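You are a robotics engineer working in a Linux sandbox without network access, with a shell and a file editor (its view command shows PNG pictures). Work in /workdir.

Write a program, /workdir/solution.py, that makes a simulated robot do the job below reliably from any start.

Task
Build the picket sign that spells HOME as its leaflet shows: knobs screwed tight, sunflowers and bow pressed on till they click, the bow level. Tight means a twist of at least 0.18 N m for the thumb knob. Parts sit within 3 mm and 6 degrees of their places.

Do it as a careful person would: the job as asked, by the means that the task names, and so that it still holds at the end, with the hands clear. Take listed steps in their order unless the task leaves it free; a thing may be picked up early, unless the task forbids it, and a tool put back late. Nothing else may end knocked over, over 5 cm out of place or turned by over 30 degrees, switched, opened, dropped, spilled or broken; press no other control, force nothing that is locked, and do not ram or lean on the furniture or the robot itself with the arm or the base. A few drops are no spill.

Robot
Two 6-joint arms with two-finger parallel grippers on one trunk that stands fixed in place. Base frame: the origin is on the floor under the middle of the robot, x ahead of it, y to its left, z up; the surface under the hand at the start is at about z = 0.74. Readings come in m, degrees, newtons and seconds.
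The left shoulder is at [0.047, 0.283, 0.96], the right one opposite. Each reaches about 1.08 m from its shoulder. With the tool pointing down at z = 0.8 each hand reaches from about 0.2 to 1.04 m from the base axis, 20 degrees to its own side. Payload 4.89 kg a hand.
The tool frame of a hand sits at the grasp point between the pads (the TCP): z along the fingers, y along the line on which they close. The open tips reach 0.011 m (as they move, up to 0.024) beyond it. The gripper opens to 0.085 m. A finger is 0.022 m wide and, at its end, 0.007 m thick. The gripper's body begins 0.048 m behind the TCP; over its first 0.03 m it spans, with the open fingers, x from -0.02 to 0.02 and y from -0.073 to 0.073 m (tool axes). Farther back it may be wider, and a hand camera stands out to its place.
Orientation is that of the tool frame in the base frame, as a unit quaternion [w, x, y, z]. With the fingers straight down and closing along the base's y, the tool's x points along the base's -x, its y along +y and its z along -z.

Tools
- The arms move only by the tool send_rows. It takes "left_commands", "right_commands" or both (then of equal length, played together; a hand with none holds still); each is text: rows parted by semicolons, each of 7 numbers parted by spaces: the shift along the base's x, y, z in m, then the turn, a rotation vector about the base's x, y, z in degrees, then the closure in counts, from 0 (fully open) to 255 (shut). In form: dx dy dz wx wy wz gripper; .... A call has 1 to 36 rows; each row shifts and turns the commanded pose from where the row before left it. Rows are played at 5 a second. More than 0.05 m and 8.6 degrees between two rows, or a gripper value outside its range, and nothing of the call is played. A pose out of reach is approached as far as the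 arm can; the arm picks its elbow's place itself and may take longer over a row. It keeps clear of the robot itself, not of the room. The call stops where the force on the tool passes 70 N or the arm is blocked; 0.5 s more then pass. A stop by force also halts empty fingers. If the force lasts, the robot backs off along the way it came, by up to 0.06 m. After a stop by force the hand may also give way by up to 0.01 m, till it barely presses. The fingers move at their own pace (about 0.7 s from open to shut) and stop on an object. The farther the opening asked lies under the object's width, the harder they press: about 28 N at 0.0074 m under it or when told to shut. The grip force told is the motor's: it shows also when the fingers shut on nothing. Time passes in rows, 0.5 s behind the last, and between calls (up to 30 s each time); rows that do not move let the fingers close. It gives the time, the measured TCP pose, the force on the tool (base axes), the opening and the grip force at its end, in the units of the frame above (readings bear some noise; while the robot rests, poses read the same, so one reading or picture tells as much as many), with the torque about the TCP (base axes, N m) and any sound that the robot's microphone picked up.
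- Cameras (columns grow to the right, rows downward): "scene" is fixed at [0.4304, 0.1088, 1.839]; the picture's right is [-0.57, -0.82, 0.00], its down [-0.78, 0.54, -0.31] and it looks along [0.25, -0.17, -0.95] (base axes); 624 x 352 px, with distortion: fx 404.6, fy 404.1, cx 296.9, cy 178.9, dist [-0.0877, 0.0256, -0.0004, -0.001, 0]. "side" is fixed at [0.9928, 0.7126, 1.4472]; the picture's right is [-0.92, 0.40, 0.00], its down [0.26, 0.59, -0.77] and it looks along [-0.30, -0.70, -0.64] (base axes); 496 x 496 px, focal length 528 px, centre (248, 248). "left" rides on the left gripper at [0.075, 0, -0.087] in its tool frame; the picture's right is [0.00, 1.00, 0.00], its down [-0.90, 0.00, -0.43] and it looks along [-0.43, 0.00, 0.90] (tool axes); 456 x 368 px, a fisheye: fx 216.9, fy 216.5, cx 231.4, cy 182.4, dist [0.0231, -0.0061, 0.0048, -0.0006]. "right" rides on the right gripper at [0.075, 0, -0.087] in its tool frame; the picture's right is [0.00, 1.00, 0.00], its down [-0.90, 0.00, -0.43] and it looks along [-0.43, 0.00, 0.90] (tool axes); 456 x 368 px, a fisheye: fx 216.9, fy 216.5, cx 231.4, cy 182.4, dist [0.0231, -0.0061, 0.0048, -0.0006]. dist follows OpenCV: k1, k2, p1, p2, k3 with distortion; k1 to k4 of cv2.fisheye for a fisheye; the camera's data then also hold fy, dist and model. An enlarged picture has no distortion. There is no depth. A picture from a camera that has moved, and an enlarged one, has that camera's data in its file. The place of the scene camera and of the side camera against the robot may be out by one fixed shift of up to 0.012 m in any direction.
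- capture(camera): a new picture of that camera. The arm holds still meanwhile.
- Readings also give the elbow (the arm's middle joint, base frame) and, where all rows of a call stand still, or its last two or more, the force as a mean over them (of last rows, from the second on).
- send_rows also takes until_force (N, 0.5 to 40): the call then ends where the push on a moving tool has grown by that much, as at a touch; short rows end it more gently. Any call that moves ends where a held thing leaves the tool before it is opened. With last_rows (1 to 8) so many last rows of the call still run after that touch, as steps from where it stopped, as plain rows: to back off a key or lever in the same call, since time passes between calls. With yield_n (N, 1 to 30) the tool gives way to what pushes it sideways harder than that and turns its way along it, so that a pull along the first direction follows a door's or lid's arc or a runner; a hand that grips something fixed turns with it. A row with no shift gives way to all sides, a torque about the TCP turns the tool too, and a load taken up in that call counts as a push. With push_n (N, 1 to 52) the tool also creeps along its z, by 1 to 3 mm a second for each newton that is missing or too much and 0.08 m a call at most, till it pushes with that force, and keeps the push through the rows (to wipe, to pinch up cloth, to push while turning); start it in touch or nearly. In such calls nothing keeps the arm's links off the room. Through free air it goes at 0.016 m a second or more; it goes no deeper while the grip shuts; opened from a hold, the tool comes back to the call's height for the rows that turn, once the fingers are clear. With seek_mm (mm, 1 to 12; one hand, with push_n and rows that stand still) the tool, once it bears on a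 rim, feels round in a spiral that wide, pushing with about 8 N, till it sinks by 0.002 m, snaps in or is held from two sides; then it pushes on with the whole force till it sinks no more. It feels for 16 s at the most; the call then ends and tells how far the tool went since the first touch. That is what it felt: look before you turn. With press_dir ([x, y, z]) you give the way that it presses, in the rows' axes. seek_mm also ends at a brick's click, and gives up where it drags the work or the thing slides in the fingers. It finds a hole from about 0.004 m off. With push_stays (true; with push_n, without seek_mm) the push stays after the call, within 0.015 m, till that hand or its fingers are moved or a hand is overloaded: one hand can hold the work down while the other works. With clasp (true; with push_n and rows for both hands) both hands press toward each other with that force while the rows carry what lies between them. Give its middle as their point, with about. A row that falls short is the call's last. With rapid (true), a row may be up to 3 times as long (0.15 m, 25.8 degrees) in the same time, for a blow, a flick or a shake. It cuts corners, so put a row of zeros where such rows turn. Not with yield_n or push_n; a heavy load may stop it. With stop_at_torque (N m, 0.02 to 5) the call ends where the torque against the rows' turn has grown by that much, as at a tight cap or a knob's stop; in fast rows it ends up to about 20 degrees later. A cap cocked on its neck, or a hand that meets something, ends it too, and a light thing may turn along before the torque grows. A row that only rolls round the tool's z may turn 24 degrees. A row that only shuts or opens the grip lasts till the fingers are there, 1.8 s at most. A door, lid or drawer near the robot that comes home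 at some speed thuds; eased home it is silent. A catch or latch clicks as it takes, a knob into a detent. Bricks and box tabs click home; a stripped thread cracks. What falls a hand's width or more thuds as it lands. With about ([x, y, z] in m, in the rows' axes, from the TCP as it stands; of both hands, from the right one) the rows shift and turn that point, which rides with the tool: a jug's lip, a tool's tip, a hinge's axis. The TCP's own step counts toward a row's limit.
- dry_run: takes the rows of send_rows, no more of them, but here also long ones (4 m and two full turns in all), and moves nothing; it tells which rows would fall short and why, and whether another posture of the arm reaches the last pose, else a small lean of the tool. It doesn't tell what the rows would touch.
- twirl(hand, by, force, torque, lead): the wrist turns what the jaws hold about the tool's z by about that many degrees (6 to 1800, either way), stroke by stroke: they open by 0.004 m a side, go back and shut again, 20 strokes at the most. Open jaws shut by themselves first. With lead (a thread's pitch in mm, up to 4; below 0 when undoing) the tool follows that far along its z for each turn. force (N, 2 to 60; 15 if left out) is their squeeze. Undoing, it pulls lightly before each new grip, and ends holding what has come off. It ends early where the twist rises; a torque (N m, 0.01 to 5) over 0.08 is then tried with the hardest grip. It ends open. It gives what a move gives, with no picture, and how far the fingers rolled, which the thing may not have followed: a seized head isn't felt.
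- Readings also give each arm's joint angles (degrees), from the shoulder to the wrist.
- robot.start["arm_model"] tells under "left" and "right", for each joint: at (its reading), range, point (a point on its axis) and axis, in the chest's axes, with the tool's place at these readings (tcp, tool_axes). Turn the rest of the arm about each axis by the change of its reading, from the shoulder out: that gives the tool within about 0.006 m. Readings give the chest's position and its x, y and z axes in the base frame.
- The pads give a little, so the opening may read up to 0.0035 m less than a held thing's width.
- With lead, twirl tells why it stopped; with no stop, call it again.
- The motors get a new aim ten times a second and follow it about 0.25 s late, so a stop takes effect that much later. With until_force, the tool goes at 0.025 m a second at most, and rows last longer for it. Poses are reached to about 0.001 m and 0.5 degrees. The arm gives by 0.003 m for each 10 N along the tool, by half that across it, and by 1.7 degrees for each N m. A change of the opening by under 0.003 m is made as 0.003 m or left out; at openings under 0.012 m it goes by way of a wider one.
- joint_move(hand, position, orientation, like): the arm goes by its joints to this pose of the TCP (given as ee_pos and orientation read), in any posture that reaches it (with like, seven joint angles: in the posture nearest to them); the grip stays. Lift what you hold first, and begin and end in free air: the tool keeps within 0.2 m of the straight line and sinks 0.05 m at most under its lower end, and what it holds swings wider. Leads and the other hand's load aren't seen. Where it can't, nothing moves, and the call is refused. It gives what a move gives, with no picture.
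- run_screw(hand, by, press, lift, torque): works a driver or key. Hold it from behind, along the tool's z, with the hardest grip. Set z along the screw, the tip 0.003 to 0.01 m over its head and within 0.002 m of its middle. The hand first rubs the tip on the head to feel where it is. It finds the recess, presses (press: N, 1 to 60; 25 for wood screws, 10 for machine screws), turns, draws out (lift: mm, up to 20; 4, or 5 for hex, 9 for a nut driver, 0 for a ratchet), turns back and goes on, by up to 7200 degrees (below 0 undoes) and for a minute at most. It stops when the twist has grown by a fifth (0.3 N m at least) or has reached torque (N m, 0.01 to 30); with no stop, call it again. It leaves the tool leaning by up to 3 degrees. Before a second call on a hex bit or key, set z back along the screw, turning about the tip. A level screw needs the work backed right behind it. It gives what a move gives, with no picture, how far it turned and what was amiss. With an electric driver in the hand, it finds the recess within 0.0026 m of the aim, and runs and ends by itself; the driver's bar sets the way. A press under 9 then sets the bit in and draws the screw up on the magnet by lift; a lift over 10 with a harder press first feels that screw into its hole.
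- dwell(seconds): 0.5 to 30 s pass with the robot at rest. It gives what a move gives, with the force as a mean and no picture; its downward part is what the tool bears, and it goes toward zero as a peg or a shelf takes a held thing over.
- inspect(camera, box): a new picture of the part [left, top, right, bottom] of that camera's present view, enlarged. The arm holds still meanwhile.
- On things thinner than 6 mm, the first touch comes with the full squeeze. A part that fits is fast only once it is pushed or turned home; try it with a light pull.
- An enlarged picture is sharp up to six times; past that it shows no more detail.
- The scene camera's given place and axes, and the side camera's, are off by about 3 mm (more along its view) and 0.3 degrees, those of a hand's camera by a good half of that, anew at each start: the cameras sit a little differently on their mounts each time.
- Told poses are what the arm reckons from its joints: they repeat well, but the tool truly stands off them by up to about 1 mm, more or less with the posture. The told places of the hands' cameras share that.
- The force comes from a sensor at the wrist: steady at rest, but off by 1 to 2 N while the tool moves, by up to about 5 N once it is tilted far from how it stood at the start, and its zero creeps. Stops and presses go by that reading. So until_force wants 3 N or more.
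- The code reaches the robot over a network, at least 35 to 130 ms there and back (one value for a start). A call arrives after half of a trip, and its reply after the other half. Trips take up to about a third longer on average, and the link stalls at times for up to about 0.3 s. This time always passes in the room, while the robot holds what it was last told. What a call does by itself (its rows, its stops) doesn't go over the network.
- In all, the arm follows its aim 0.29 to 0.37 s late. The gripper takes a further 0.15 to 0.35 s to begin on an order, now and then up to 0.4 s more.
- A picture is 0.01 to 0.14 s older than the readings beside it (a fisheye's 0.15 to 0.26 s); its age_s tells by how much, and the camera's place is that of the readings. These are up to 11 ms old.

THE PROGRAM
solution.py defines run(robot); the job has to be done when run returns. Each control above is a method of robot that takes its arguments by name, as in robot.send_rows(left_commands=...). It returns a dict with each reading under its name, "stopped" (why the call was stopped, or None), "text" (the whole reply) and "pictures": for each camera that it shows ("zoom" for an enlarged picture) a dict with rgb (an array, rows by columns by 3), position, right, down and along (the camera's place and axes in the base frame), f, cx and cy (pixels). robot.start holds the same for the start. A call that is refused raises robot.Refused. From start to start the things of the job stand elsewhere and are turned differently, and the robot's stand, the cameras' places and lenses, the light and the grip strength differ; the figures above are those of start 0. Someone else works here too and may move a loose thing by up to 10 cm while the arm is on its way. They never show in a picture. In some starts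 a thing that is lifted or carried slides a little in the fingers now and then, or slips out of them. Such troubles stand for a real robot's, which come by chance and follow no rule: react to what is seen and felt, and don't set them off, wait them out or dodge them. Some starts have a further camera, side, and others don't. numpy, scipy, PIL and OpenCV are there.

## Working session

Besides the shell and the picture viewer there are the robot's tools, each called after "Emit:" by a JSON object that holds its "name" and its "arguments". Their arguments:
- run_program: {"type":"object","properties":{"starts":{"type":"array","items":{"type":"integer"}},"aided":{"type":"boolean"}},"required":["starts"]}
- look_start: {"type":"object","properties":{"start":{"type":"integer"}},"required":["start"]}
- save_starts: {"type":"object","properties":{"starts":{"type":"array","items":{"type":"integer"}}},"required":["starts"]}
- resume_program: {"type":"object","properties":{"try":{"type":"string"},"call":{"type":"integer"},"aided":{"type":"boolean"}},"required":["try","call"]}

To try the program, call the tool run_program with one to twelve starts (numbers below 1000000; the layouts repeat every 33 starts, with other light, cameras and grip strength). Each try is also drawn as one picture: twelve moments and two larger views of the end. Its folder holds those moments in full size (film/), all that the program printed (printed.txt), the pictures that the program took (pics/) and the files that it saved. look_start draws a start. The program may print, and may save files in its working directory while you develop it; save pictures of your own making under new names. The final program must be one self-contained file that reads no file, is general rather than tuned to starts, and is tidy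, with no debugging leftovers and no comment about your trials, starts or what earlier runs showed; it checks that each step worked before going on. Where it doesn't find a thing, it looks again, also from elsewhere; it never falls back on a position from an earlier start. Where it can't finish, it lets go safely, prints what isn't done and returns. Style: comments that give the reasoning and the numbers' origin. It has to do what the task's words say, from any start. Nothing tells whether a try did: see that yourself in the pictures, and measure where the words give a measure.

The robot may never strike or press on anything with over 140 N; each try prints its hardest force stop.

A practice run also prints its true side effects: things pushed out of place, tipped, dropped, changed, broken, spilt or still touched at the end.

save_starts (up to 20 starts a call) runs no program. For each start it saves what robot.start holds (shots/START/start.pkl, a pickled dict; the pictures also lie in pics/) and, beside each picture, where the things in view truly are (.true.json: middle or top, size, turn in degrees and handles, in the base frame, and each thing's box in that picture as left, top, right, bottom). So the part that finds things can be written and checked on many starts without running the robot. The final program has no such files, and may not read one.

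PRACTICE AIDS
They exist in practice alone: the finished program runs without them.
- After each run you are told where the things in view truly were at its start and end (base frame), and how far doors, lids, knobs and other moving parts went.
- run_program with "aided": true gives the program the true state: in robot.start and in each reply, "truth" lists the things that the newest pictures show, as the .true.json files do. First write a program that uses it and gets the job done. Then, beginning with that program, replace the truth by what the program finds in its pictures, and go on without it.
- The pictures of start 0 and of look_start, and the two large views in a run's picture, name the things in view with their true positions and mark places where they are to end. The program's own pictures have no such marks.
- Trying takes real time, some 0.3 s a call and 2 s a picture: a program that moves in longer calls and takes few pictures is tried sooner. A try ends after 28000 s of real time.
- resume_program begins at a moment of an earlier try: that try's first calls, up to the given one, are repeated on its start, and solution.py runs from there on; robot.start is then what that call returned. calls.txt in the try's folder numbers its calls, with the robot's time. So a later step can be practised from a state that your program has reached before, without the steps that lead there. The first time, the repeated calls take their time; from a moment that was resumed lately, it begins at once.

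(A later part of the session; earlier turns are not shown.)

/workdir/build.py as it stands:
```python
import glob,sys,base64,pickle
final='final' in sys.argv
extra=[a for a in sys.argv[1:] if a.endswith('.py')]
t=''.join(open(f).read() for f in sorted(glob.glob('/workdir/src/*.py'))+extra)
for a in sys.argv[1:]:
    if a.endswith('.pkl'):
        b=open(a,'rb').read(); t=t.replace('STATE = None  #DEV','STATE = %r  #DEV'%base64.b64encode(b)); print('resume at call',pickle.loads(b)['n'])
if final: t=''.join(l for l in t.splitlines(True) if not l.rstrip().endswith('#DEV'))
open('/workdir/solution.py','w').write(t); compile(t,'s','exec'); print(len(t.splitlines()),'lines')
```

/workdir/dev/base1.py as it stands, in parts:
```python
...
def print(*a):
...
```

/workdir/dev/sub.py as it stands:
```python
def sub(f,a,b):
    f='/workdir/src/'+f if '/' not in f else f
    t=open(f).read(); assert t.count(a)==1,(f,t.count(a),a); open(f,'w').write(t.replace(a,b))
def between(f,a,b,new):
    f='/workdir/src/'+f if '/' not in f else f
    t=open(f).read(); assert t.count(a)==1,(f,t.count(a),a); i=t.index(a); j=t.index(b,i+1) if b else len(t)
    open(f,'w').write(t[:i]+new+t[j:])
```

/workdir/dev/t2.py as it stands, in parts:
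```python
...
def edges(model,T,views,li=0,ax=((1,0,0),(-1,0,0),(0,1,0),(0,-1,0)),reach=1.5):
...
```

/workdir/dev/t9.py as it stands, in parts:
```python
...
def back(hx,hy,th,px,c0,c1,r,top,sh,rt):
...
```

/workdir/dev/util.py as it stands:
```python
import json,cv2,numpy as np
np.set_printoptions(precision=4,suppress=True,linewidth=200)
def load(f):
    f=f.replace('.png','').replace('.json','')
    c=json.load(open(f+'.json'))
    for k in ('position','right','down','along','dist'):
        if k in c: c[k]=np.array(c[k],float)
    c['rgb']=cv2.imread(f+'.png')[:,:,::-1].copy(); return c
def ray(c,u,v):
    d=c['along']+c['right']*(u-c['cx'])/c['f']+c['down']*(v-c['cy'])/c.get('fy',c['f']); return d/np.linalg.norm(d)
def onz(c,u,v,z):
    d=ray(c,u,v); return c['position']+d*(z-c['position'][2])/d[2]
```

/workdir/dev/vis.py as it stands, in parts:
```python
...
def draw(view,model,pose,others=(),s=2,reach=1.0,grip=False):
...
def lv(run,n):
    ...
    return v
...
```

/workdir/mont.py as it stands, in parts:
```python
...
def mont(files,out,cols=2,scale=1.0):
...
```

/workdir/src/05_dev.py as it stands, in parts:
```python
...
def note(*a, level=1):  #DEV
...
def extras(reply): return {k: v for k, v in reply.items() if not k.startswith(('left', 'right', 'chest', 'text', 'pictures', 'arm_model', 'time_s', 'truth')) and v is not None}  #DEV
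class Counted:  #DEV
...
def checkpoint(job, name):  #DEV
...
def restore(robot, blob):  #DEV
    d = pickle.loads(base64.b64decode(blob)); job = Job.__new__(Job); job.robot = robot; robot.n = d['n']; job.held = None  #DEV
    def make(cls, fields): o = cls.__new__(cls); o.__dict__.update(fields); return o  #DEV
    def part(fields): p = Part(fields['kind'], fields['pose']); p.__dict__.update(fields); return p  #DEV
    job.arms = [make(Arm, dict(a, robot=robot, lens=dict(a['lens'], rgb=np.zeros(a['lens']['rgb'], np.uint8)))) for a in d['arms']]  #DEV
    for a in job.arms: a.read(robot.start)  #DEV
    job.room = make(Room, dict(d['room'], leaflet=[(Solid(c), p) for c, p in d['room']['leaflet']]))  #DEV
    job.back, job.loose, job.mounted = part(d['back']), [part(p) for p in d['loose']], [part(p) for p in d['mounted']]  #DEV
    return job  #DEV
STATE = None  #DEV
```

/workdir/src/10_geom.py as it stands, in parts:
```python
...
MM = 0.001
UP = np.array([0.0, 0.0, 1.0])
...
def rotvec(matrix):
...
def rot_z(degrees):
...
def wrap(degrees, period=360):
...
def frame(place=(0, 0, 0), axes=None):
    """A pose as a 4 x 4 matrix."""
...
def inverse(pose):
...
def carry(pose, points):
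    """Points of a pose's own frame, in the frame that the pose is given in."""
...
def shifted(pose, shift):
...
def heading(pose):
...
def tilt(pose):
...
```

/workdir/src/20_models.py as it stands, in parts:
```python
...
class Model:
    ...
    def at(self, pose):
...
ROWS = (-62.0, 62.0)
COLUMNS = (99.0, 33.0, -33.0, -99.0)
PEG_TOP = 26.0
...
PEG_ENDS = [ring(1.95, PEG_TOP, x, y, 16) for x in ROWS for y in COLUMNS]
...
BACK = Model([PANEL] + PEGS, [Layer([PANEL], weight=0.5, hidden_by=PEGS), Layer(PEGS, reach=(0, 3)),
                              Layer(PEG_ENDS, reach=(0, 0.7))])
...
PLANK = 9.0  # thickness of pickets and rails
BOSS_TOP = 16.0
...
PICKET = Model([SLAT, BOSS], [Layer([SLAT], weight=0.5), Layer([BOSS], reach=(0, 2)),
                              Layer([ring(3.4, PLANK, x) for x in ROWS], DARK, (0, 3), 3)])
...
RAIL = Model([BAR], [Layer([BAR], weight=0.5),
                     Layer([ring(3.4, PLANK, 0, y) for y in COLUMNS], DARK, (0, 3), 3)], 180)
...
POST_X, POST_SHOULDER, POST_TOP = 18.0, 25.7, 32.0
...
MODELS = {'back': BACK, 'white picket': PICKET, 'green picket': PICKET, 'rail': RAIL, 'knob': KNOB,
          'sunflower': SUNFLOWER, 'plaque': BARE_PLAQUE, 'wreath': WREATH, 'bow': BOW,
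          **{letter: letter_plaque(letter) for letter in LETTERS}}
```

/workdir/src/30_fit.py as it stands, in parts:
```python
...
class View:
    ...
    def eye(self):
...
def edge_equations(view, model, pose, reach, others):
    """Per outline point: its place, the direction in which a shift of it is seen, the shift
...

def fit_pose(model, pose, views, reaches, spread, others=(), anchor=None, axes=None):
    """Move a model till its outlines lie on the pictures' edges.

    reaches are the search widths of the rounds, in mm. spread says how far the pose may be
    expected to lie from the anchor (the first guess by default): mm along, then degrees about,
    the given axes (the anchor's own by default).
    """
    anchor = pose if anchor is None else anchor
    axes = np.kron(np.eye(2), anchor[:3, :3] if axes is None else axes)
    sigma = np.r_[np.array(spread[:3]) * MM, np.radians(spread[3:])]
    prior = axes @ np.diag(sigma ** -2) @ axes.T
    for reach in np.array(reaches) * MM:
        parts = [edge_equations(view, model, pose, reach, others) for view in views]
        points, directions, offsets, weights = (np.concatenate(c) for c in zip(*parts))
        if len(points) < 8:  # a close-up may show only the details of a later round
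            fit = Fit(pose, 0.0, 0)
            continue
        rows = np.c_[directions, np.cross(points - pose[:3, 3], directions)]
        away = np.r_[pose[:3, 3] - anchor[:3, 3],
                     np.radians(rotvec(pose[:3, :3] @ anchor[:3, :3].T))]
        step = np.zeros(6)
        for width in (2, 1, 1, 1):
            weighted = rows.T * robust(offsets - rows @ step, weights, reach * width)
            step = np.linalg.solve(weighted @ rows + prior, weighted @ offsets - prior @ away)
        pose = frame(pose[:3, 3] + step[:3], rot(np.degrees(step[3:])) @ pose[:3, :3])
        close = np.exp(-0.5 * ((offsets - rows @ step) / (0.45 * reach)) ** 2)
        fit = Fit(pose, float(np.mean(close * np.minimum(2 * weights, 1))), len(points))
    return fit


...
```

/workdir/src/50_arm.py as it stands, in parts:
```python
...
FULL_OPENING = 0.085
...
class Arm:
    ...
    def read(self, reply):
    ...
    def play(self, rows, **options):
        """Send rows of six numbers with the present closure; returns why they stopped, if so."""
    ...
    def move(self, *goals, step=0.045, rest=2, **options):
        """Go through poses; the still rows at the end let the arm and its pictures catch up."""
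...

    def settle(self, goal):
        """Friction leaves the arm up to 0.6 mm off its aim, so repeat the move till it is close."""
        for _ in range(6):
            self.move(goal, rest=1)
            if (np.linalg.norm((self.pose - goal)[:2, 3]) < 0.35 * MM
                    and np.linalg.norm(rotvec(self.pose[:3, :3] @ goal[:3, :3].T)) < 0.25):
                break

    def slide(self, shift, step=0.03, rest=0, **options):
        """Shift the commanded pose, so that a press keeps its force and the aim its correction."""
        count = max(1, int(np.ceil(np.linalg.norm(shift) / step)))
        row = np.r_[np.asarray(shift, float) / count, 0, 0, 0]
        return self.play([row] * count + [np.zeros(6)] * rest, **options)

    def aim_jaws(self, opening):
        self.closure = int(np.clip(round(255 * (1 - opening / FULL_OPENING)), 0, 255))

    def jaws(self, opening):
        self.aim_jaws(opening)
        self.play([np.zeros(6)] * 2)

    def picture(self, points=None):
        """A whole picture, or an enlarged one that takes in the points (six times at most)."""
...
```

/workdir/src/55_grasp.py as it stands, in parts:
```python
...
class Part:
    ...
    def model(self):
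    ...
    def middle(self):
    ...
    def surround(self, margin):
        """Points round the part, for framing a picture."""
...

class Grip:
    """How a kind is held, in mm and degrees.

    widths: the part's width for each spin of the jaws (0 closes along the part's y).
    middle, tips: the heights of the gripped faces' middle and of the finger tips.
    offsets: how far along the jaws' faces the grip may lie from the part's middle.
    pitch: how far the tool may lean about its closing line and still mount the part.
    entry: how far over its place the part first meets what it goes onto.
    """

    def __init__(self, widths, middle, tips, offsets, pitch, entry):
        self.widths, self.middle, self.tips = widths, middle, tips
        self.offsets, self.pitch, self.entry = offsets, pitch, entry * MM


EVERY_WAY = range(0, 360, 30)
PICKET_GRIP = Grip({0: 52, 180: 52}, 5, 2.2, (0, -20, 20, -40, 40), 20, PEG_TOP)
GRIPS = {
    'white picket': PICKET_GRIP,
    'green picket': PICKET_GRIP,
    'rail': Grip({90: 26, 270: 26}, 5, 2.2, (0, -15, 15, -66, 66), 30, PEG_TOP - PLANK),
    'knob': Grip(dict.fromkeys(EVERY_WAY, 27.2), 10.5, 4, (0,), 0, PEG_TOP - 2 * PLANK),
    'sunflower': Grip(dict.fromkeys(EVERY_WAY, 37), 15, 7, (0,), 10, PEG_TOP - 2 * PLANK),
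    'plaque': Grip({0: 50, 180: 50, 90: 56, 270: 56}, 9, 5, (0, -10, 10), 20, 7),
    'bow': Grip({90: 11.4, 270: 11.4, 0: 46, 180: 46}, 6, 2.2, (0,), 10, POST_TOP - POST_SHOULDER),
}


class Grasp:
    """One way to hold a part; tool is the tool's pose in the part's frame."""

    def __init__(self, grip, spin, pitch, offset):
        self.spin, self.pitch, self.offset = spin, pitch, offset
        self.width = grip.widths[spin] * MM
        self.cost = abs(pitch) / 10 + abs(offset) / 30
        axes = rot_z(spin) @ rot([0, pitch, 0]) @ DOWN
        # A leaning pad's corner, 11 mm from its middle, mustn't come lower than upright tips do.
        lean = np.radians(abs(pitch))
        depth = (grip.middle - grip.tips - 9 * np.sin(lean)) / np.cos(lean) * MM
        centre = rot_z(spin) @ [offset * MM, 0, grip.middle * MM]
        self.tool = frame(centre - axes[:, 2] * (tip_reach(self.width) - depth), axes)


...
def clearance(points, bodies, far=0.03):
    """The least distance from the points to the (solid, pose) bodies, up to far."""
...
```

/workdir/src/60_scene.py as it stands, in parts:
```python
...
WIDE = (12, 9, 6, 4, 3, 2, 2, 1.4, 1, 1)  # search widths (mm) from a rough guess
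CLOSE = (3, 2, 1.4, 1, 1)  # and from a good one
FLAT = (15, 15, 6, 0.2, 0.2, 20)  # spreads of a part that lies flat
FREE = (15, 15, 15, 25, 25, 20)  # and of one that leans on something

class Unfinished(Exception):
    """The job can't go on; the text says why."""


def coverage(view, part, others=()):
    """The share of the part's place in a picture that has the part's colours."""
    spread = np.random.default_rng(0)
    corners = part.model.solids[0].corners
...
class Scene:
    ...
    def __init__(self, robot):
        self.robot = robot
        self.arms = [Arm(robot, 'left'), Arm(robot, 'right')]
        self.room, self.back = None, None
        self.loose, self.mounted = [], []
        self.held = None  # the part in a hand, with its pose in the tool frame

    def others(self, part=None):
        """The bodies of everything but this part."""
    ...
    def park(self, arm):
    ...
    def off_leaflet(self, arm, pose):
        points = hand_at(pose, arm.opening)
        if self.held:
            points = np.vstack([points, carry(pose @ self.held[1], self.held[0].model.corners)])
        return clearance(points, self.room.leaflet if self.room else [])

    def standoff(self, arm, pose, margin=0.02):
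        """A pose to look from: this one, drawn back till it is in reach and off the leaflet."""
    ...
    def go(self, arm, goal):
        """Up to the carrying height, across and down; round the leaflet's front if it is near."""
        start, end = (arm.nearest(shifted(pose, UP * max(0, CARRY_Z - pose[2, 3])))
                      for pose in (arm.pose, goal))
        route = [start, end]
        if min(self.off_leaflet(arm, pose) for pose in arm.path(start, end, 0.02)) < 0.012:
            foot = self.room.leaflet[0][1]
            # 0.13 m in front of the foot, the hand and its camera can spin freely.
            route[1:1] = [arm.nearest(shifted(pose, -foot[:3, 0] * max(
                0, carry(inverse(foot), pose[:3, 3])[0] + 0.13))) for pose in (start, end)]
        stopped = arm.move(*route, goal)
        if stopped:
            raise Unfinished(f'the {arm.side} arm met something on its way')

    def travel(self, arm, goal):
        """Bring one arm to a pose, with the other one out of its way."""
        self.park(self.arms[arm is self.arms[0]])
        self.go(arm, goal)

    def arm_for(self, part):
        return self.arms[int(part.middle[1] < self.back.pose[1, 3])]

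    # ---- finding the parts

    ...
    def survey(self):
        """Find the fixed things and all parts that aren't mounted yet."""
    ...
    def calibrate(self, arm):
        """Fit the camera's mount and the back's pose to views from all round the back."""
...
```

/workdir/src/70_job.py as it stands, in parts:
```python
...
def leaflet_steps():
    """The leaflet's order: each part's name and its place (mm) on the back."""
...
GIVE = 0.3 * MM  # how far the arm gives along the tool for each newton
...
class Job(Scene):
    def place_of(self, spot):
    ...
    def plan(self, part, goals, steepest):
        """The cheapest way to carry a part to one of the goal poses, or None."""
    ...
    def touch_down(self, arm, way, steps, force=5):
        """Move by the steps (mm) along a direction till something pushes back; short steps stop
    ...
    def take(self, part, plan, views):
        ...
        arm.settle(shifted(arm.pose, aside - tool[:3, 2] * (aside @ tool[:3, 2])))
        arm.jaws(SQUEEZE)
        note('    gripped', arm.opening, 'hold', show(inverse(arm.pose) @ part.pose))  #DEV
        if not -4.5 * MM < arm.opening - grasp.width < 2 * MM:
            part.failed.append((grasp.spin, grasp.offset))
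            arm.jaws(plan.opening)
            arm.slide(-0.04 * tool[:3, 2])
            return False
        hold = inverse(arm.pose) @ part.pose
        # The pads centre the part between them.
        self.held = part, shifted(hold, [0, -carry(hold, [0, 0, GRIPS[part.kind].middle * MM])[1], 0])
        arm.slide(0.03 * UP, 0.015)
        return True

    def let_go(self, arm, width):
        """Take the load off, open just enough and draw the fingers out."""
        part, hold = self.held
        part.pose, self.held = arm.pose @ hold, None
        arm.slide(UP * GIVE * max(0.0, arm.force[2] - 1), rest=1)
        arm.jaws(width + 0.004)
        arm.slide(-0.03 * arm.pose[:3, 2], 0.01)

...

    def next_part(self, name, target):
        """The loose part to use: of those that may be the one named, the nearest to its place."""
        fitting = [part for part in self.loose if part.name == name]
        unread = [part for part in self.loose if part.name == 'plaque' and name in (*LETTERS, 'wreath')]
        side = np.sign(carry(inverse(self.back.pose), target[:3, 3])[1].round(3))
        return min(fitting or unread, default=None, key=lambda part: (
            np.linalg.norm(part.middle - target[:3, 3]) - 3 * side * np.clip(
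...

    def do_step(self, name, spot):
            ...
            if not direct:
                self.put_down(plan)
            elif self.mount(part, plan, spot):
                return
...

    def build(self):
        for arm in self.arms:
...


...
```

View /workdir/m.png

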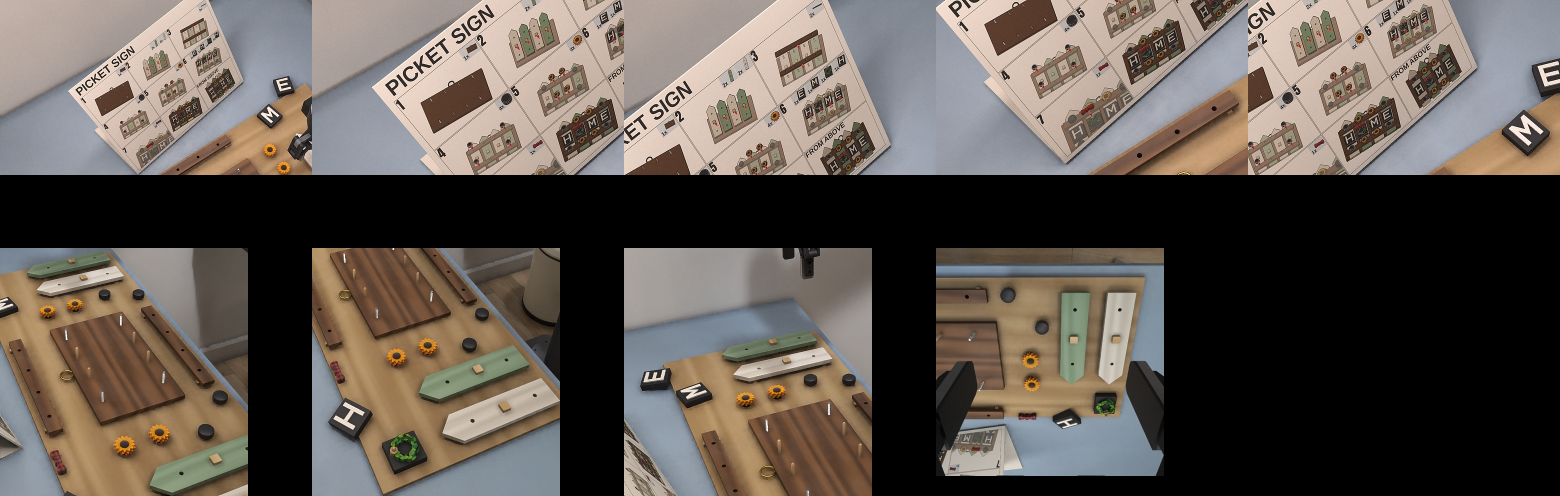

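```bash
cd /workdir && python3 - <<'EOF'
exec(open('dev/sub.py').read())
# ---- grips
between('55_grasp.py','class Grip:','class Grasp:','''class Grip:
    """How a kind is held and put on, in mm and degrees.

    widths: the part's width for each spin of the jaws (0 closes along the part's y).
    middle, tips: the heights of the gripped faces' middle and of the finger tips.
    offsets: how far along the jaws' faces the grip may lie from the part's middle.
    pitch: how far the tool may lean about its closing line and still mount the part.
    entry: how far over its place the part first meets what it goes onto.
    rest: how far over its place it stops under a light push, once it is on.
    aside: the shift in the tool's x and y that uncovers that place for the hand's camera.
    """

    def __init__(self, widths, middle, tips, offsets, pitch, entry, rest=0, aside=(0, 0)):
        self.widths, self.middle, self.tips = widths, middle, tips
        self.offsets, self.pitch = offsets, pitch
        self.entry, self.rest, self.aside = entry * MM, rest * MM, np.array(aside) * MM


EVERY_WAY = range(0, 360, 30)
STUB = PEG_TOP - 2 * PLANK  # what stands out of the rails
PICKET_GRIP = Grip({0: 52, 180: 52}, 5, 2.2, (0, -20, 20, -40, 40), 20, PEG_TOP, aside=(0, 55))
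GRIPS = {
    'white picket': PICKET_GRIP,
    'green picket': PICKET_GRIP,
    'rail': Grip({90: 26, 270: 26}, 5, 2.2, (0, -15, 15, -66, 66), 30, PEG_TOP - PLANK,
                 aside=(0, 40)),
    'knob': Grip(dict.fromkeys(EVERY_WAY, 27.2), 10.5, 4, (0,), 0, STUB, rest=6),
    'sunflower': Grip(dict.fromkeys(EVERY_WAY, 37), 15, 7, (0,), 10, STUB, rest=4),
    'plaque': Grip({0: 50, 180: 50, 90: 56, 270: 56}, 10, 6, (0, -10, 10), 20, BOSS_TOP - PLANK,
                   aside=(-40, 0)),
    'bow': Grip({90: 11.4, 270: 11.4, 0: 46, 180: 46}, 6, 2.2, (0,), 10, POST_TOP - POST_SHOULDER,
                rest=4),
}


''')
t=open('src/55_grasp.py').read()
t+='''

class Load:
    """A part in an arm's jaws; hold is its pose in the tool frame."""

    def __init__(self, arm, part, hold):
        self.arm, self.part, self.hold, self.width = arm, part, hold, arm.opening

    @property
    def pose(self):
        return self.arm.pose @ self.hold

    def tool_for(self, pose):
        return pose @ inverse(self.hold)

    def lost(self):
        return self.arm.opening < self.width - 0.005
'''
open('src/55_grasp.py','w').write(t)
# ---- scene
sub('60_scene.py','''class Unfinished(Exception):
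    """The job can't go on; the text says why."""
''','''class Unfinished(Exception):
    """The job can't go on; the text says why."""


class Dropped(Exception):
    """The carried part has left the jaws."""
''')
sub('60_scene.py',"        self.held = None  # the part in a hand, with its pose in the tool frame\n","        self.load = None\n")
sub('60_scene.py','''        if self.held:
            points = np.vstack([points, carry(pose @ self.held[1], self.held[0].model.corners)])
''','''        if self.load and self.load.arm is arm:
            points = np.vstack([points, carry(pose @ self.load.hold, self.load.part.model.corners)])
''')
sub('60_scene.py','''        stopped = arm.move(*route, goal)
        if stopped:
            raise Unfinished(f'the {arm.side} arm met something on its way')
''','''        stopped = arm.move(*route, goal)
        self.mind_load(arm, stopped)
        if stopped:
            raise Unfinished(f'the {arm.side} arm met something on its way')

    def mind_load(self, arm, stopped):
        """Jaws that have shut farther have lost their part; after a stop they get time to."""
        if self.load and self.load.arm is arm:
            if stopped:
                arm.wait(4)
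            if self.load.lost():
                raise Dropped
''')
sub('50_arm.py','''    def aim_jaws(self''','''    def wait(self, rows, **options):
        return self.play([np.zeros(6)] * rows, **options)

    def aim_jaws(self''')
sub('50_arm.py',"        self.play([np.zeros(6)] * 2)\n","        self.wait(2)\n")
between('50_arm.py','    def settle(self','    def slide(','''    def settle(self, goal):
        """The joints move in steps of about 1 mm at the tool, so try again if it lands far off."""
        for _ in range(4):
            self.move(goal, rest=1)
            if (np.linalg.norm((self.pose - goal)[:2, 3]) < 0.5 * MM
                    and np.linalg.norm(rotvec(self.pose[:3, :3] @ goal[:3, :3].T)) < 0.3):
                break

''')
sub('05_dev.py','job.held = None','job.load = None')
# ---- job
sub('70_job.py','''        hold = inverse(arm.pose) @ part.pose
        # The pads centre the part between them.
        self.held = part, shifted(hold, [0, -carry(hold, [0, 0, GRIPS[part.kind].middle * MM])[1], 0])
        arm.slide(0.03 * UP, 0.015)
        return True
''','''        hold = inverse(arm.pose) @ part.pose
        # The pads centre the part between them, while it still lies at the height it had.
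        hold = shifted(hold, [0, -carry(hold, [0, 0, GRIPS[part.kind].middle * MM])[1], 0])
        self.load = Load(arm, part, hold)
        self.look_at_load((1.5, 1, 0.2, 0.3, 0.3, 2))
        self.mind_load(arm, arm.slide(0.03 * UP, 0.015))
        return True
''')
between('70_job.py','    def let_go(','    def next_part(','''    def look_at_load(self, spread=(0.5, 0.2, 2, 0.3, 1.5, 0.7)):
        """Measure how the part sits in the jaws; by default as one that may have slid down."""
        load, part = self.load, self.load.part
        part.pose = load.pose
        view = load.arm.picture(part.surround(0.005))
        if part.kind == 'sunflower':  # its heart alone doesn't show a lean
            spread = spread[:3] + (0.1, 0.1, 0.1)
        fit = fit_pose(part.model, part.pose, [view], (4,) + CLOSE, spread, axes=view.tool[:3, :3])
        hold, part.pose = inverse(view.tool) @ fit.pose, fit.pose
        note('    in hand', view.number, 'shift', (hold - load.hold)[:3, 3] * 1000, 'turn', rotvec(hold[:3, :3] @ load.hold[:3, :3].T), 'share %.2f' % fit.share, 'w', load.arm.opening)  #DEV
        load.hold = hold
        return view

    def let_go(self, spare=0.003):
        """Take the load off, open just enough and draw the fingers out."""
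        load, self.load = self.load, None
        arm, load.part.pose = load.arm, load.pose
        arm.slide(UP * GIVE * max(0.0, arm.force[2] - 1), rest=1)
        arm.jaws(load.width + spare)
        arm.slide(-0.03 * arm.pose[:3, 2], 0.01)

    def put_down(self, goal):
        arm = self.load.arm
        self.travel(arm, shifted(self.load.tool_for(goal), UP * 0.03))
        self.look_at_load()
        arm.move(shifted(self.load.tool_for(goal), UP * 0.008), rest=0, until_force=8)
        self.touch_down(arm, -UP, [1] * 14, 4)
        self.let_go(0.01)

    # ---- mounting

    def host_of(self, part, spot):
        """The part that this one goes onto."""
        if part.kind == 'plaque':
            return next(other for other in self.mounted if other.spot == (0, spot[1], 0))
        if part.kind == 'bow':
            return next(other for other in self.mounted if other.name == 'wreath')
        return self.back

    def follow_sign(self, views, reaches, spread):
        """Fit the back to pictures, and move all that is mounted along with it."""
        fit = fit_pose(BACK, self.back.pose, views, reaches, spread, self.others(self.back))
        note('    sign', [v.number for v in views], (fit.pose - self.back.pose)[:3, 3] * 1000, 'turn %.2f' % (heading(fit.pose) - heading(self.back.pose)), 'share %.2f' % fit.share, fit.count)  #DEV
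        motion = fit.pose @ inverse(self.back.pose)
        for part in [self.back] + self.mounted:
            part.pose = motion @ part.pose
        return fit

    def sight(self, host, seat):
        """From just over its place, measure both the part and what it goes onto.

        As one camera sees both from one pose, its own errors cancel. seat is the part's place in
        the host's frame; returns the tool's pose for it.
        """
        load, arm, grip = self.load, self.load.arm, GRIPS[self.load.part.kind]
        tool = load.tool_for(host.pose @ seat)
        inward = np.sign(tool[:3, 1] @ (arm.base - tool[:3, 3]))
        aside = tool[:3, :2] @ (grip.aside * [1, inward]) * [1, 1, 0]
        self.travel(arm, self.standoff(arm, shifted(tool, aside + UP * (grip.entry + 0.045)), 0.005))
        self.look_at_load()
        wide = arm.picture()
        self.follow_sign([wide], WIDE[2:7], (5, 5, 0.1, 0.02, 0.02, 2))
        place = host.pose @ seat
        if host is self.back:  # of the pegs that the part takes, the one most nearly below the camera
            ends = [carry(host.pose, end) for end in PEG_ENDS]
            ends = [end for end in ends if clearance(end.mean(0)[None] * [1, 1, 0] + UP * (place[2, 3] + 0.003),
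                                                     load.part.model.at(place)) < MM]
            tip = min(ends, key=lambda end: np.linalg.norm(end[0] - wide.eye)).mean(0)
        else:
            tip = carry(place, UP * grip.entry)
        close = arm.picture(tip + np.array(list(itertools.product((-1, 1), repeat=3))) * 0.014)
        if host is self.back:
            self.follow_sign([wide, close], FINE, (1, 1, 0.1, 0.02, 0.02, 0.3))
        else:
            fit = fit_pose(host.model, host.pose, [wide, close], FINE, (1, 1, 0.1, 0.02, 0.02, 0.5),
                           self.others(host))
            note('    host', close.number, (fit.pose - host.pose)[:3, 3] * 1000, 'turn %.2f' % (heading(fit.pose) - heading(host.pose)), 'share %.2f' % fit.share, fit.count)  #DEV
            host.pose = fit.pose
        pickle.dump((host.name, host.pose, [(p.name, p.pose) for p in [self.back] + self.mounted + self.loose if p is not host]), open('s%03d.pkl' % close.number, 'wb'))  #DEV
        return load.tool_for(host.pose @ seat)

    def insert(self, tool):
        """Lower the part onto its pegs, feeling for them if it lands on top; tells if it is on."""
        arm, grip = self.load.arm, GRIPS[self.load.part.kind]
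        tool = shifted(tool, np.array(MISS.get(len(self.mounted), (0, 0, 0))) * MM)  #DEV
        stopped = arm.move(shifted(tool, UP * (grip.entry + 0.012)), rest=0, until_force=8)
        self.mind_load(arm, stopped)
        if stopped:
            return False
        arm.settle(shifted(tool, UP * (grip.entry + 0.004)))
        fast = max(0, round((grip.entry / MM - 7) / 3))
        self.touch_down(arm, -UP, [1] * 9 + [3] * fast + [1] * 10)
        note('    down: height %.1f' % ((arm.pose - tool)[2, 3] * 1000), 'off', (arm.pose - tool)[:2, 3] * 1000, 'force', arm.force, bool(arm.reply['stopped']))  #DEV
        if (arm.pose - tool)[2, 3] > grip.rest + 1.2 * MM:
            arm.wait(2, push_n=10, seek_mm=3, press_dir=[0, 0, -1])
            note('    seek: height %.1f' % ((arm.pose - tool)[2, 3] * 1000), 'off', (arm.pose - tool)[:2, 3] * 1000, 'force', arm.force, extras(arm.reply))  #DEV
        return True  #DEV
        return (arm.pose - tool)[2, 3] < grip.rest + 1.2 * MM

    def screw(self, tool):
        arm = self.load.arm
        self.load = None
        for _ in range(5):
            arm.read(self.robot.twirl(hand=arm.side, by=1800, force=15, torque=0.25, lead=1.0))
            note('    twirl: height %.1f' % ((arm.pose - tool)[2, 3] * 1000), 'off', (arm.pose - tool)[:2, 3] * 1000, 'force', arm.force, extras(arm.reply))  #DEV
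            if arm.reply['stopped']:
                break
        arm.aim_jaws(0.04)
        arm.slide(0.03 * UP, 0.01)

    def press(self, tool):
        arm = self.load.arm
        for _ in range(12):
            arm.slide(-UP * 1.5 * MM, rest=2)
            note('    press: height %.1f' % ((arm.pose - tool)[2, 3] * 1000), 'force', arm.force, extras(arm.reply))  #DEV
            if arm.force[2] > 33:
                break

    def check(self, arm, part, place):
        """Look at a part that has been put on from two sides; tells whether it sits in its place."""
        seat = inverse(self.back.pose) @ place
        part.pose = place
        arm.aim_jaws(FULL_OPENING)
        axes, views = arm.pose[:3, :3], []
        for side in (1, -1):
            offset = 0.04 * side * axes[:, 1] * [1, 1, 0] + 0.09 * UP
            self.go(arm, self.standoff(arm, frame(part.middle + offset, axes)))
            if not views:
                self.follow_sign([arm.picture()], WIDE[2:8], (5, 5, 0.1, 0.02, 0.02, 2))
                part.pose = place = self.back.pose @ seat
            views.append(arm.picture(part.surround(0.01)))
        lean = 0.1 if part.kind == 'sunflower' else 3
        fit = fit_pose(part.model, place, views, WIDE[2:], (3, 3, 3, lean, lean, 3), self.others(part))
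        note('    check', views[0].number, (fit.pose - place)[:3, 3] * 1000, 'tilt %.1f' % tilt(fit.pose), 'turn %.2f' % wrap(heading(fit.pose) - heading(place)), 'share %.2f' % fit.share)  #DEV
        return True

    def mount(self, goal, spot):
        """Put the held part on at the goal pose; tells whether it sits there."""
        part, arm = self.load.part, self.load.arm
        host = self.host_of(part, spot)
        seat = inverse(self.place_of(host.spot)) @ goal
        tool = self.sight(host, seat)
        self.insert(tool)
        if part.kind == 'knob':
            self.screw(tool)
        else:
            if part.kind in ('sunflower', 'bow'):
                self.press(tool)
            self.let_go()
        self.check(arm, part, host.pose @ seat)
        part.spot = spot
        self.loose.remove(part)
        self.mounted.append(part)
        return True

''')
sub('70_job.py','''                self.put_down(plan)
            elif self.mount(part, plan, spot):''','''                self.put_down(plan.goal)
            elif self.mount(plan.goal, spot):''')
between('70_job.py','    def build(self)',None,'''    def prepare(self):
        for arm in self.arms:
            self.park(arm)
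        self.survey()
        for arm in self.arms[::-1]:
            self.calibrate(arm)

    def build(self):
        for name, spot in leaflet_steps()[len(self.mounted):]:
            checkpoint(self, '%02d' % len(self.mounted))  #DEV
            note('STEP', len(self.mounted), name, spot, 't', max(a.reply['time_s'] for a in self.arms))  #DEV
            self.do_step(name, spot)
            if len(self.mounted) == STOP: break  #DEV


MISS, STOP = {}, 99  #DEV
def run(robot):
    robot = Counted(robot)  #DEV
    if STATE: job = restore(robot, STATE); job.build(); return  #DEV
    job = Job(robot)
    try:
        job.prepare()
        job.build()
    except Unfinished as reason:
        print('Not finished:', reason)
    for arm in job.arms:
        job.park(arm)
''')
sub('60_scene.py',"FLAT = (15","FINE = (1.4, 1, 0.7, 0.5, 0.5)  # and in a close-up\nFLAT = (15")
EOF
python3 build.py
```

```text
1716 lines
```

Emit:
{"name": "run_program", "arguments": {"starts": [10]}}

```text
start 10: the program ran to its end; ended at 1407 s after 514 calls; force stops 0; side effects: none; picture: runs/012_start10/film.png
truly, at the start (base frame, m): sign back middle [0.7, -0.015, 0.769], turned -90.0 degrees; white picket middle [0.646, 0.37, 0.765], turned -90.0 degrees; green picket middle [0.646, 0.285, 0.765], turned -90.0 degrees; white picket middle [0.646, -0.315, 0.765], turned -90.0 degrees; green picket middle [0.672, -0.395, 0.763], turned 88.0 degrees; cross rail middle [0.547, -0.015, 0.761], turned -90.0 degrees; cross rail middle [0.85, -0.015, 0.761], turned -90.0 degrees; letter h plaque middle [0.82, 0.285, 0.757], turned -90.0 degrees; wreath plaque middle [0.802, 0.369, 0.765], turned 99.0 degrees; letter m plaque middle [0.951, -0.299, 0.748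], turned -129.0 degrees; letter e plaque middle [0.849, -0.283, 0.757], turned 89.0 degrees; thumb knob middle [0.549, 0.154, 0.758], turned -103.0 degrees; sunflower button middle [0.69, 0.195, 0.759], turned -90.0 degrees; thumb knob middle [0.625, 0.195, 0.758], turned -90.0 degrees; sunflower button middle [0.755, 0.195, 0.759], turned -90.0 degrees; thumb knob middle [0.577, -0.255, 0.758], turned -17.0 degrees
truly, at the end (base frame, m): sign back middle [0.701, -0.015, 0.769], turned -90.0 degrees; white picket middle [0.696, 0.084, 0.797], turned -91.0 degrees; green picket middle [0.697, 0.021, 0.797], turned -86.0 degrees; white picket middle [0.687, -0.069, 0.786], turned -87.0 degrees; green picket middle [0.7, -0.117, 0.784], turned -88.0 degrees; cross rail middle [0.629, -0.044, 0.804], turned -83.0 degrees; cross rail middle [0.825, -0.133, 0.771], turned 179.0 degrees; letter h plaque middle [0.82, 0.285, 0.757], turned -90.0 degrees; wreath plaque middle [0.802, 0.369, 0.765], turned 99.0 degrees; letter m plaque middle [0.951, -0.299, 0.748], turned -129.0 degrees; letter e plaque middle [0.849, -0.283, 0.757], turned 89.0 degrees; thumb knob middle [0.612, 0.075, 0.816], turned 86.0 degrees; sunflower button middle [0.69, 0.195, 0.759], turned -90.0 degrees; thumb knob middle [0.756, 0.167, 0.762], turned 104.0 degrees; sunflower button middle [0.705, 0.023, 0.809], turned -78.0 degrees; thumb knob middle [0.651, -0.497, 0.749], turned 161.0 degrees
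Not finished: there is no safe way to take the sunflower
```

```bash
cd /workdir; cat > dev/lg.sh <<'EOF'
grep -vE "shows|flat |stock|refit|refind|letters|checkpoint|wreath \[-" /workdir/runs/$1*/log.txt | cut -c1-${2:-200}
EOF
chmod +x dev/lg.sh; dev/lg.sh 012 330 | head -48
```

```text
calibrated right [ 73.26  -2.   -85.97] [-20.14 -20.04  88.3 ] [687.2 -14.4 763. ] tilt 0.0 head 0.28 [-0.1   0.02] [0.45, 0.47, 0.63, 0.58, 0.53, 0.64]
calibrated left [ 76.33  -1.13 -86.57] [-19.92 -19.99  88.29] [687.1 -14.8 763. ] tilt 0.0 head 0.14 [-0.09 -0.01] [0.46, 0.51, 0.64, 0.48, 0.57, 0.62]
STEP 0 white picket (0, 99.0, 0) t 87.6
  located white picket [635.1 369.9 757.1] tilt 0.1 head 0.09 share 0.68 views 18
  plan direct left spin 0 pitch 0 offset 0 open 68 cost 0.7 goal [686.9  84.2 763. ] tilt 0.0 head 0.14
    gripped 0.0521 hold [-0.6 -0.3 23.8] tilt 179.6 head -179.77
    in hand 23 shift [ 0.93 -0.02 -0.08] turn [-0.05  0.02 -0.12] share 0.94 w 0.0521
    in hand 24 shift [-0.05  0.   -0.  ] turn [-0.05 -0.   -0.02] share 0.87 w 0.0521
    sign [25] [-7.09  2.03  0.04] turn 0.04 share 0.37 165
    sign [25, 26] [ 0.17 -0.32  0.01] turn -0.31 share 0.18 333
    down: height 26.0 off [ 0.04 -0.29] force [-0.4  0.2 -0.3] True
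    seek: height 25.6 off [2.84 0.01] force [-0.76  0.21  7.06] {'the left tool went since the first touch': [0.0028, 0.0003, -0.0006]}
    sign [27] [-0.02 -0.94 -0.04] turn 0.02 share 0.34 209
    check 28 [-1.33 -1.52 -0.1 ] tilt 2.5 turn 0.13 share 0.24
STEP 1 green picket (0, 33.0, 0) t 156.3
  located green picket [635.1 285.1 757.4] tilt 0.0 head 0.09 share 0.66 views 30
  plan direct left spin 0 pitch 0 offset 0 open 68 cost 1.6 goal [680.2  18.9 763. ] tilt 0.0 head -0.11
    gripped 0.0521 hold [ 0.2 -0.2 23.5] tilt 179.9 head 179.89
    in hand 35 shift [ 0.06 -0.02  0.03] turn [-0.06 -0.13 -0.04] share 0.87 w 0.0521
    in hand 36 shift [-0.04 -0.01 -0.04] turn [0.04 0.04 0.06] share 0.86 w 0.0521
    sign [37] [-0.43 -0.55 -0.09] turn 0.20 share 0.47 153
    sign [37, 38] [-0.23  0.16 -0.03] turn 0.03 share 0.17 301
    down: height 26.4 off [-0.18  0.26] force [-0.2  0.7  0.5] True
    seek: height 25.4 off [2.82 0.66] force [-0.6   0.13  7.05] {'the left tool went since the first touch': [0.0028, 0.0003, -0.0009]}
    sign [39] [ 0.71  0.25 -0.16] turn -0.12 share 0.38 179
    check 40 [-2.77 -1.88  4.87] tilt 5.3 turn 0.65 share 0.16
STEP 2 white picket (0, -33.0, 0) t 218.6
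  located white picket [ 635.6 -314.8  757.6] tilt 0.0 head 0.22 share 0.70 views 42
  plan direct right spin 0 pitch 0 offset 0 open 68 cost 1.6 goal [680.2 -47.2 762.7] tilt 0.1 head 0.01
    gripped 0.0521 hold [ 0.7 -0.4 23.2] tilt 179.9 head 179.91
    in hand 47 shift [-0.58 -0.12  0.27] turn [-0.03  0.01  0.13] share 0.94 w 0.0521
    in hand 48 shift [0.02 0.04 0.13] turn [-0.02 -0.1  -0.02] share 0.92 w 0.0521
    sign [49] [ 1.1  -0.91  0.01] turn 0.42 share 0.24 93
    sign [49, 50] [ 0.02 -0.1   0.  ] turn -0.08 share 0.07 241
    down: height 26.6 off [-0.5   0.74] force [ 0.5 -0.2  1.6] True
    seek: height 26.0 off [2.4  0.64] force [ 0.39 -0.25  8.33] {'the right tool went since the first touch': [0.003, 0.0, -0.0006]}
    sign [51] [0.56 1.58 0.03] turn -0.73 share 0.24 132
    check 52 [-4.84  2.51 -2.16] tilt 3.2 turn 0.55 share 0.16
STEP 3 green picket (0, -99.0, 0) t 287.7
  located green picket [ 684.8 -394.6  755.6] tilt 3.4 head 178.53 share 0.76 views 54
  plan direct right spin 180 pitch 0 offset 0 open 68 cost 2.3 goal [ 681.2 -112.6  762.7] tilt 0.1 head -0.38
    gripped 0.0521 hold [-0.3 -0.3 23.3] tilt 179.7 head -0.19
    in hand 59 shift [-0.15 -0.18 -0.01] turn [-0.12  0.03  0.03] share 0.89 w 0.0521
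    in hand 60 shift [ 0.02 -0.02  2.6 ] turn [ 0.   -0.52 -0.03] share 0.87 w 0.0521
    sign [61] [ 3.34 -6.14 -0.  ] turn 1.80 share 0.15 56
    sign [61, 62] [-0.13  0.44  0.  ] turn 0.04 share 0.14 233
    down: height 26.3 off [-0.31  0.45] force [ 1.  -0.1  1.6] True
    seek: height 14.7 off [2.19 3.45] force [ 1.19 -0.39  7.92] {'stopped': 'stopped in row 2 (right hand): it sank and bears again, or is held from two sides; the commanded pose is now the measured one', 'the right tool went since the first touch': [0.0024, 0.003, -0.0117], 'stopped in row 2 (right hand)': 'it sank and bears ag
```

```bash
cd /workdir && cat > dev/t11.py <<'EOF'
exec(open('/workdir/dev/vis.py').read())
RUN='012_start10'
name,pose,others=pickle.load(open('runs/%s/s026.pkl'%RUN,'rb'))
oth=[b for n,p in others for b in MODELS[n].at(p)]
true=frame([.6871,-.0148,.763],rot_z(.14))
v=lv(RUN,25)
mont([draw(v,BACK,true,oth,s=2,reach=2,grip=True),draw(v,BACK,pose,oth,s=2,reach=2)],'m.png',2)
EOF
python3 dev/t11.py
```

```text
(no output)
```

View /workdir/m.png

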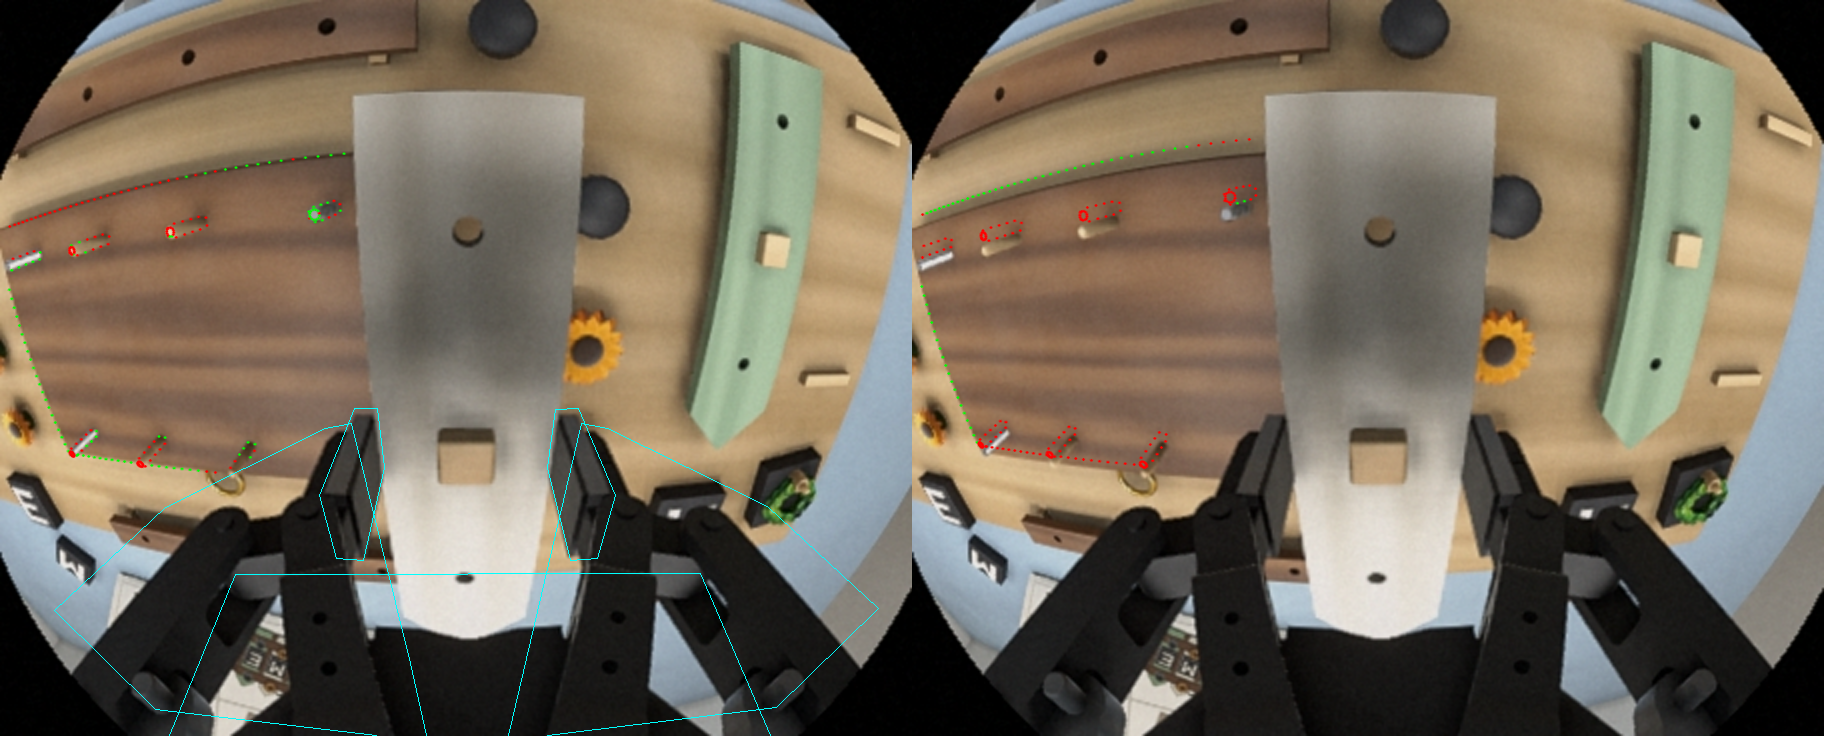

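```bash
cd /workdir && python3 - <<'EOF'
exec(open('dev/sub.py').read())
sub('30_fit.py','''def fit_pose(model, pose, views, reaches, spread, others=(), anchor=None, axes=None):
    """Move a model till its outlines lie on the pictures' edges.

    reaches are the search widths of the rounds, in mm. spread says how far the pose may be
    expected to lie from the anchor (the first guess by default): mm along, then degrees about,
    the given axes (the anchor's own by default).
    """
    anchor = pose if anchor is None else anchor
''','''def fit_pose(model, pose, views, reaches, spread, others=(), axes=None, riders=()):
    """Move a model till its outlines lie on the pictures' edges.

    reaches are the search widths of the rounds, in mm. spread says how far the pose may be
    expected to lie from this first guess: mm along, then degrees about, the given axes (the
    guess's own by default). others are bodies that may hide it; riders are further (model, pose,
    others) that move along with it.
    """
    anchor, members = pose, [(model, pose, others), *riders]
''')
sub('30_fit.py','''        parts = [edge_equations(view, model, pose, reach, others) for view in views]
        points, directions, offsets, weights = (np.concatenate(c) for c in zip(*parts))
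        if len''','''        motion = pose @ inverse(anchor)
        parts = [edge_equations(view, shape, motion @ start, reach, hiding)
                 for view in views for shape, start, hiding in members]
        points, directions, offsets, weights = (np.concatenate(c) for c in zip(*parts))
        if len''')
between('70_job.py','    def follow_sign(','    def insert(','''    def move_sign(self, pose):
        motion = pose @ inverse(self.back.pose)
        for part in [self.back] + self.mounted:
            part.pose = motion @ part.pose

    def fit_sign(self, views, guess):
        self.move_sign(guess)
        riders = [(part.model, part.pose, self.others(part))
                  for part in self.mounted if part.model in (PICKET, RAIL)]
        return fit_pose(BACK, guess, views, (3, 2, 2, 1.4, 1.4), (3, 3, 0.1, 0.02, 0.02, 1.5),
                        self.others(self.back), riders=riders)

    def follow_sign(self, views):
        """Keep track of the sign, which slides a little as it is worked on; False if it is gone.

        A wide search would take a shadow's edge for the back's, so several narrow ones are made.
        """
        before = self.back.pose
        fit = self.fit_sign(views, before)
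        note('    sign', [v.number for v in views], (fit.pose - before)[:3, 3] * 1000, 'turn %.2f' % (heading(fit.pose) - heading(before)), 'share %.2f' % fit.share, fit.count)  #DEV
        if fit.share < 0.45:
            guesses = [before @ frame((x * MM, y * MM, 0), rot_z(turn)) for x, y, turn in
                       itertools.product((-5, 0, 5), (-5, 0, 5), (-2.5, 0, 2.5))]
            fit = max((self.fit_sign(views, guess) for guess in guesses), key=lambda fit: fit.share)
            note('    sign search', (fit.pose - before)[:3, 3] * 1000, 'turn %.2f' % (heading(fit.pose) - heading(before)), 'share %.2f' % fit.share, fit.count)  #DEV
        self.move_sign(fit.pose if fit.share > 0.3 else before)
        return fit.share > 0.3

    def sight(self, host, seat):
        """From just over its place, measure both the part and what it goes onto.

        As one camera sees both from one pose, its own errors cancel. seat is the part's place in
        the host's frame; returns the tool's pose for it.
        """
        load, arm, grip = self.load, self.load.arm, GRIPS[self.load.part.kind]
        tool = load.tool_for(host.pose @ seat)
        inward = np.sign(tool[:3, 1] @ (arm.base - tool[:3, 3]))
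        aside = tool[:3, :2] @ (grip.aside * [1, inward]) * [1, 1, 0]
        self.travel(arm, self.standoff(arm, shifted(tool, aside + UP * (grip.entry + 0.045)), 0.005))
        self.look_at_load()
        wide = arm.picture(self.back.surround(0.02))
        self.follow_sign([wide])
        place = host.pose @ seat
        if host is self.back:  # of the pegs that the part takes, the one nearest to the camera
            body = load.part.model.at(place)
            feet = [carry(host.pose, [x * MM, y * MM, seat[2, 3] + 0.003]) for x in ROWS for y in COLUMNS]
            foot = min((foot for foot in feet if clearance(foot[None], body) < 0),
                       key=lambda foot: np.linalg.norm(foot - wide.eye))
        else:
            foot = place[:3, 3]
        close = arm.picture(foot + UP * grip.entry + 0.014 * np.vstack([np.eye(3), -np.eye(3)]))
        fit = fit_pose(host.model, host.pose, [close], FINE, (1, 1, 0.05, 0.01, 0.01, 0.01),
                       self.others(host))
        note('    host', close.number, (fit.pose - host.pose)[:3, 3] * 1000, 'share %.2f' % fit.share, fit.count)  #DEV
        pickle.dump((host.name, fit.pose, [(p.name, p.pose) for p in [self.back] + self.mounted + self.loose if p is not host]), open('s%03d.pkl' % close.number, 'wb'))  #DEV
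        return load.tool_for(fit.pose @ seat)

''')
between('70_job.py','    def check(','    def mount(','''    def check(self, arm, part, host, seat):
        """Look at a part that has been put on from two sides; tells whether it sits in its place."""
        part.pose = host.pose @ seat
        arm.aim_jaws(FULL_OPENING)
        axes, views = arm.pose[:3, :3], []
        for side in (1, -1):
            offset = 0.04 * side * axes[:, 1] * [1, 1, 0] + 0.1 * UP
            self.go(arm, self.standoff(arm, frame(part.middle + offset, axes)))
            if not views:
                self.follow_sign([arm.picture(self.back.surround(0.02))])
                part.pose = host.pose @ seat
            views.append(arm.picture(part.surround(0.01)))
        place, lean = part.pose, 0.1 if part.kind == 'sunflower' else 3
        fit = fit_pose(part.model, place, views, (4,) + CLOSE, (3, 3, 3, lean, lean, 3), self.others(part))
        note('    check', views[0].number, (fit.pose - place)[:3, 3] * 1000, 'tilt %.1f' % tilt(fit.pose), 'turn %.2f' % wrap(heading(fit.pose) - heading(place)), 'share %.2f' % fit.share)  #DEV
        part.pose = fit.pose
        if fit.share < 0.4 or np.linalg.norm((fit.pose - place)[:3, 3]) > 0.004: raise Unfinished('check')  #DEV
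        return True

''')
sub('70_job.py','self.check(arm, part, host.pose @ seat)','self.check(arm, part, host, seat)')
EOF
python3 build.py
```

```text
1735 lines
```

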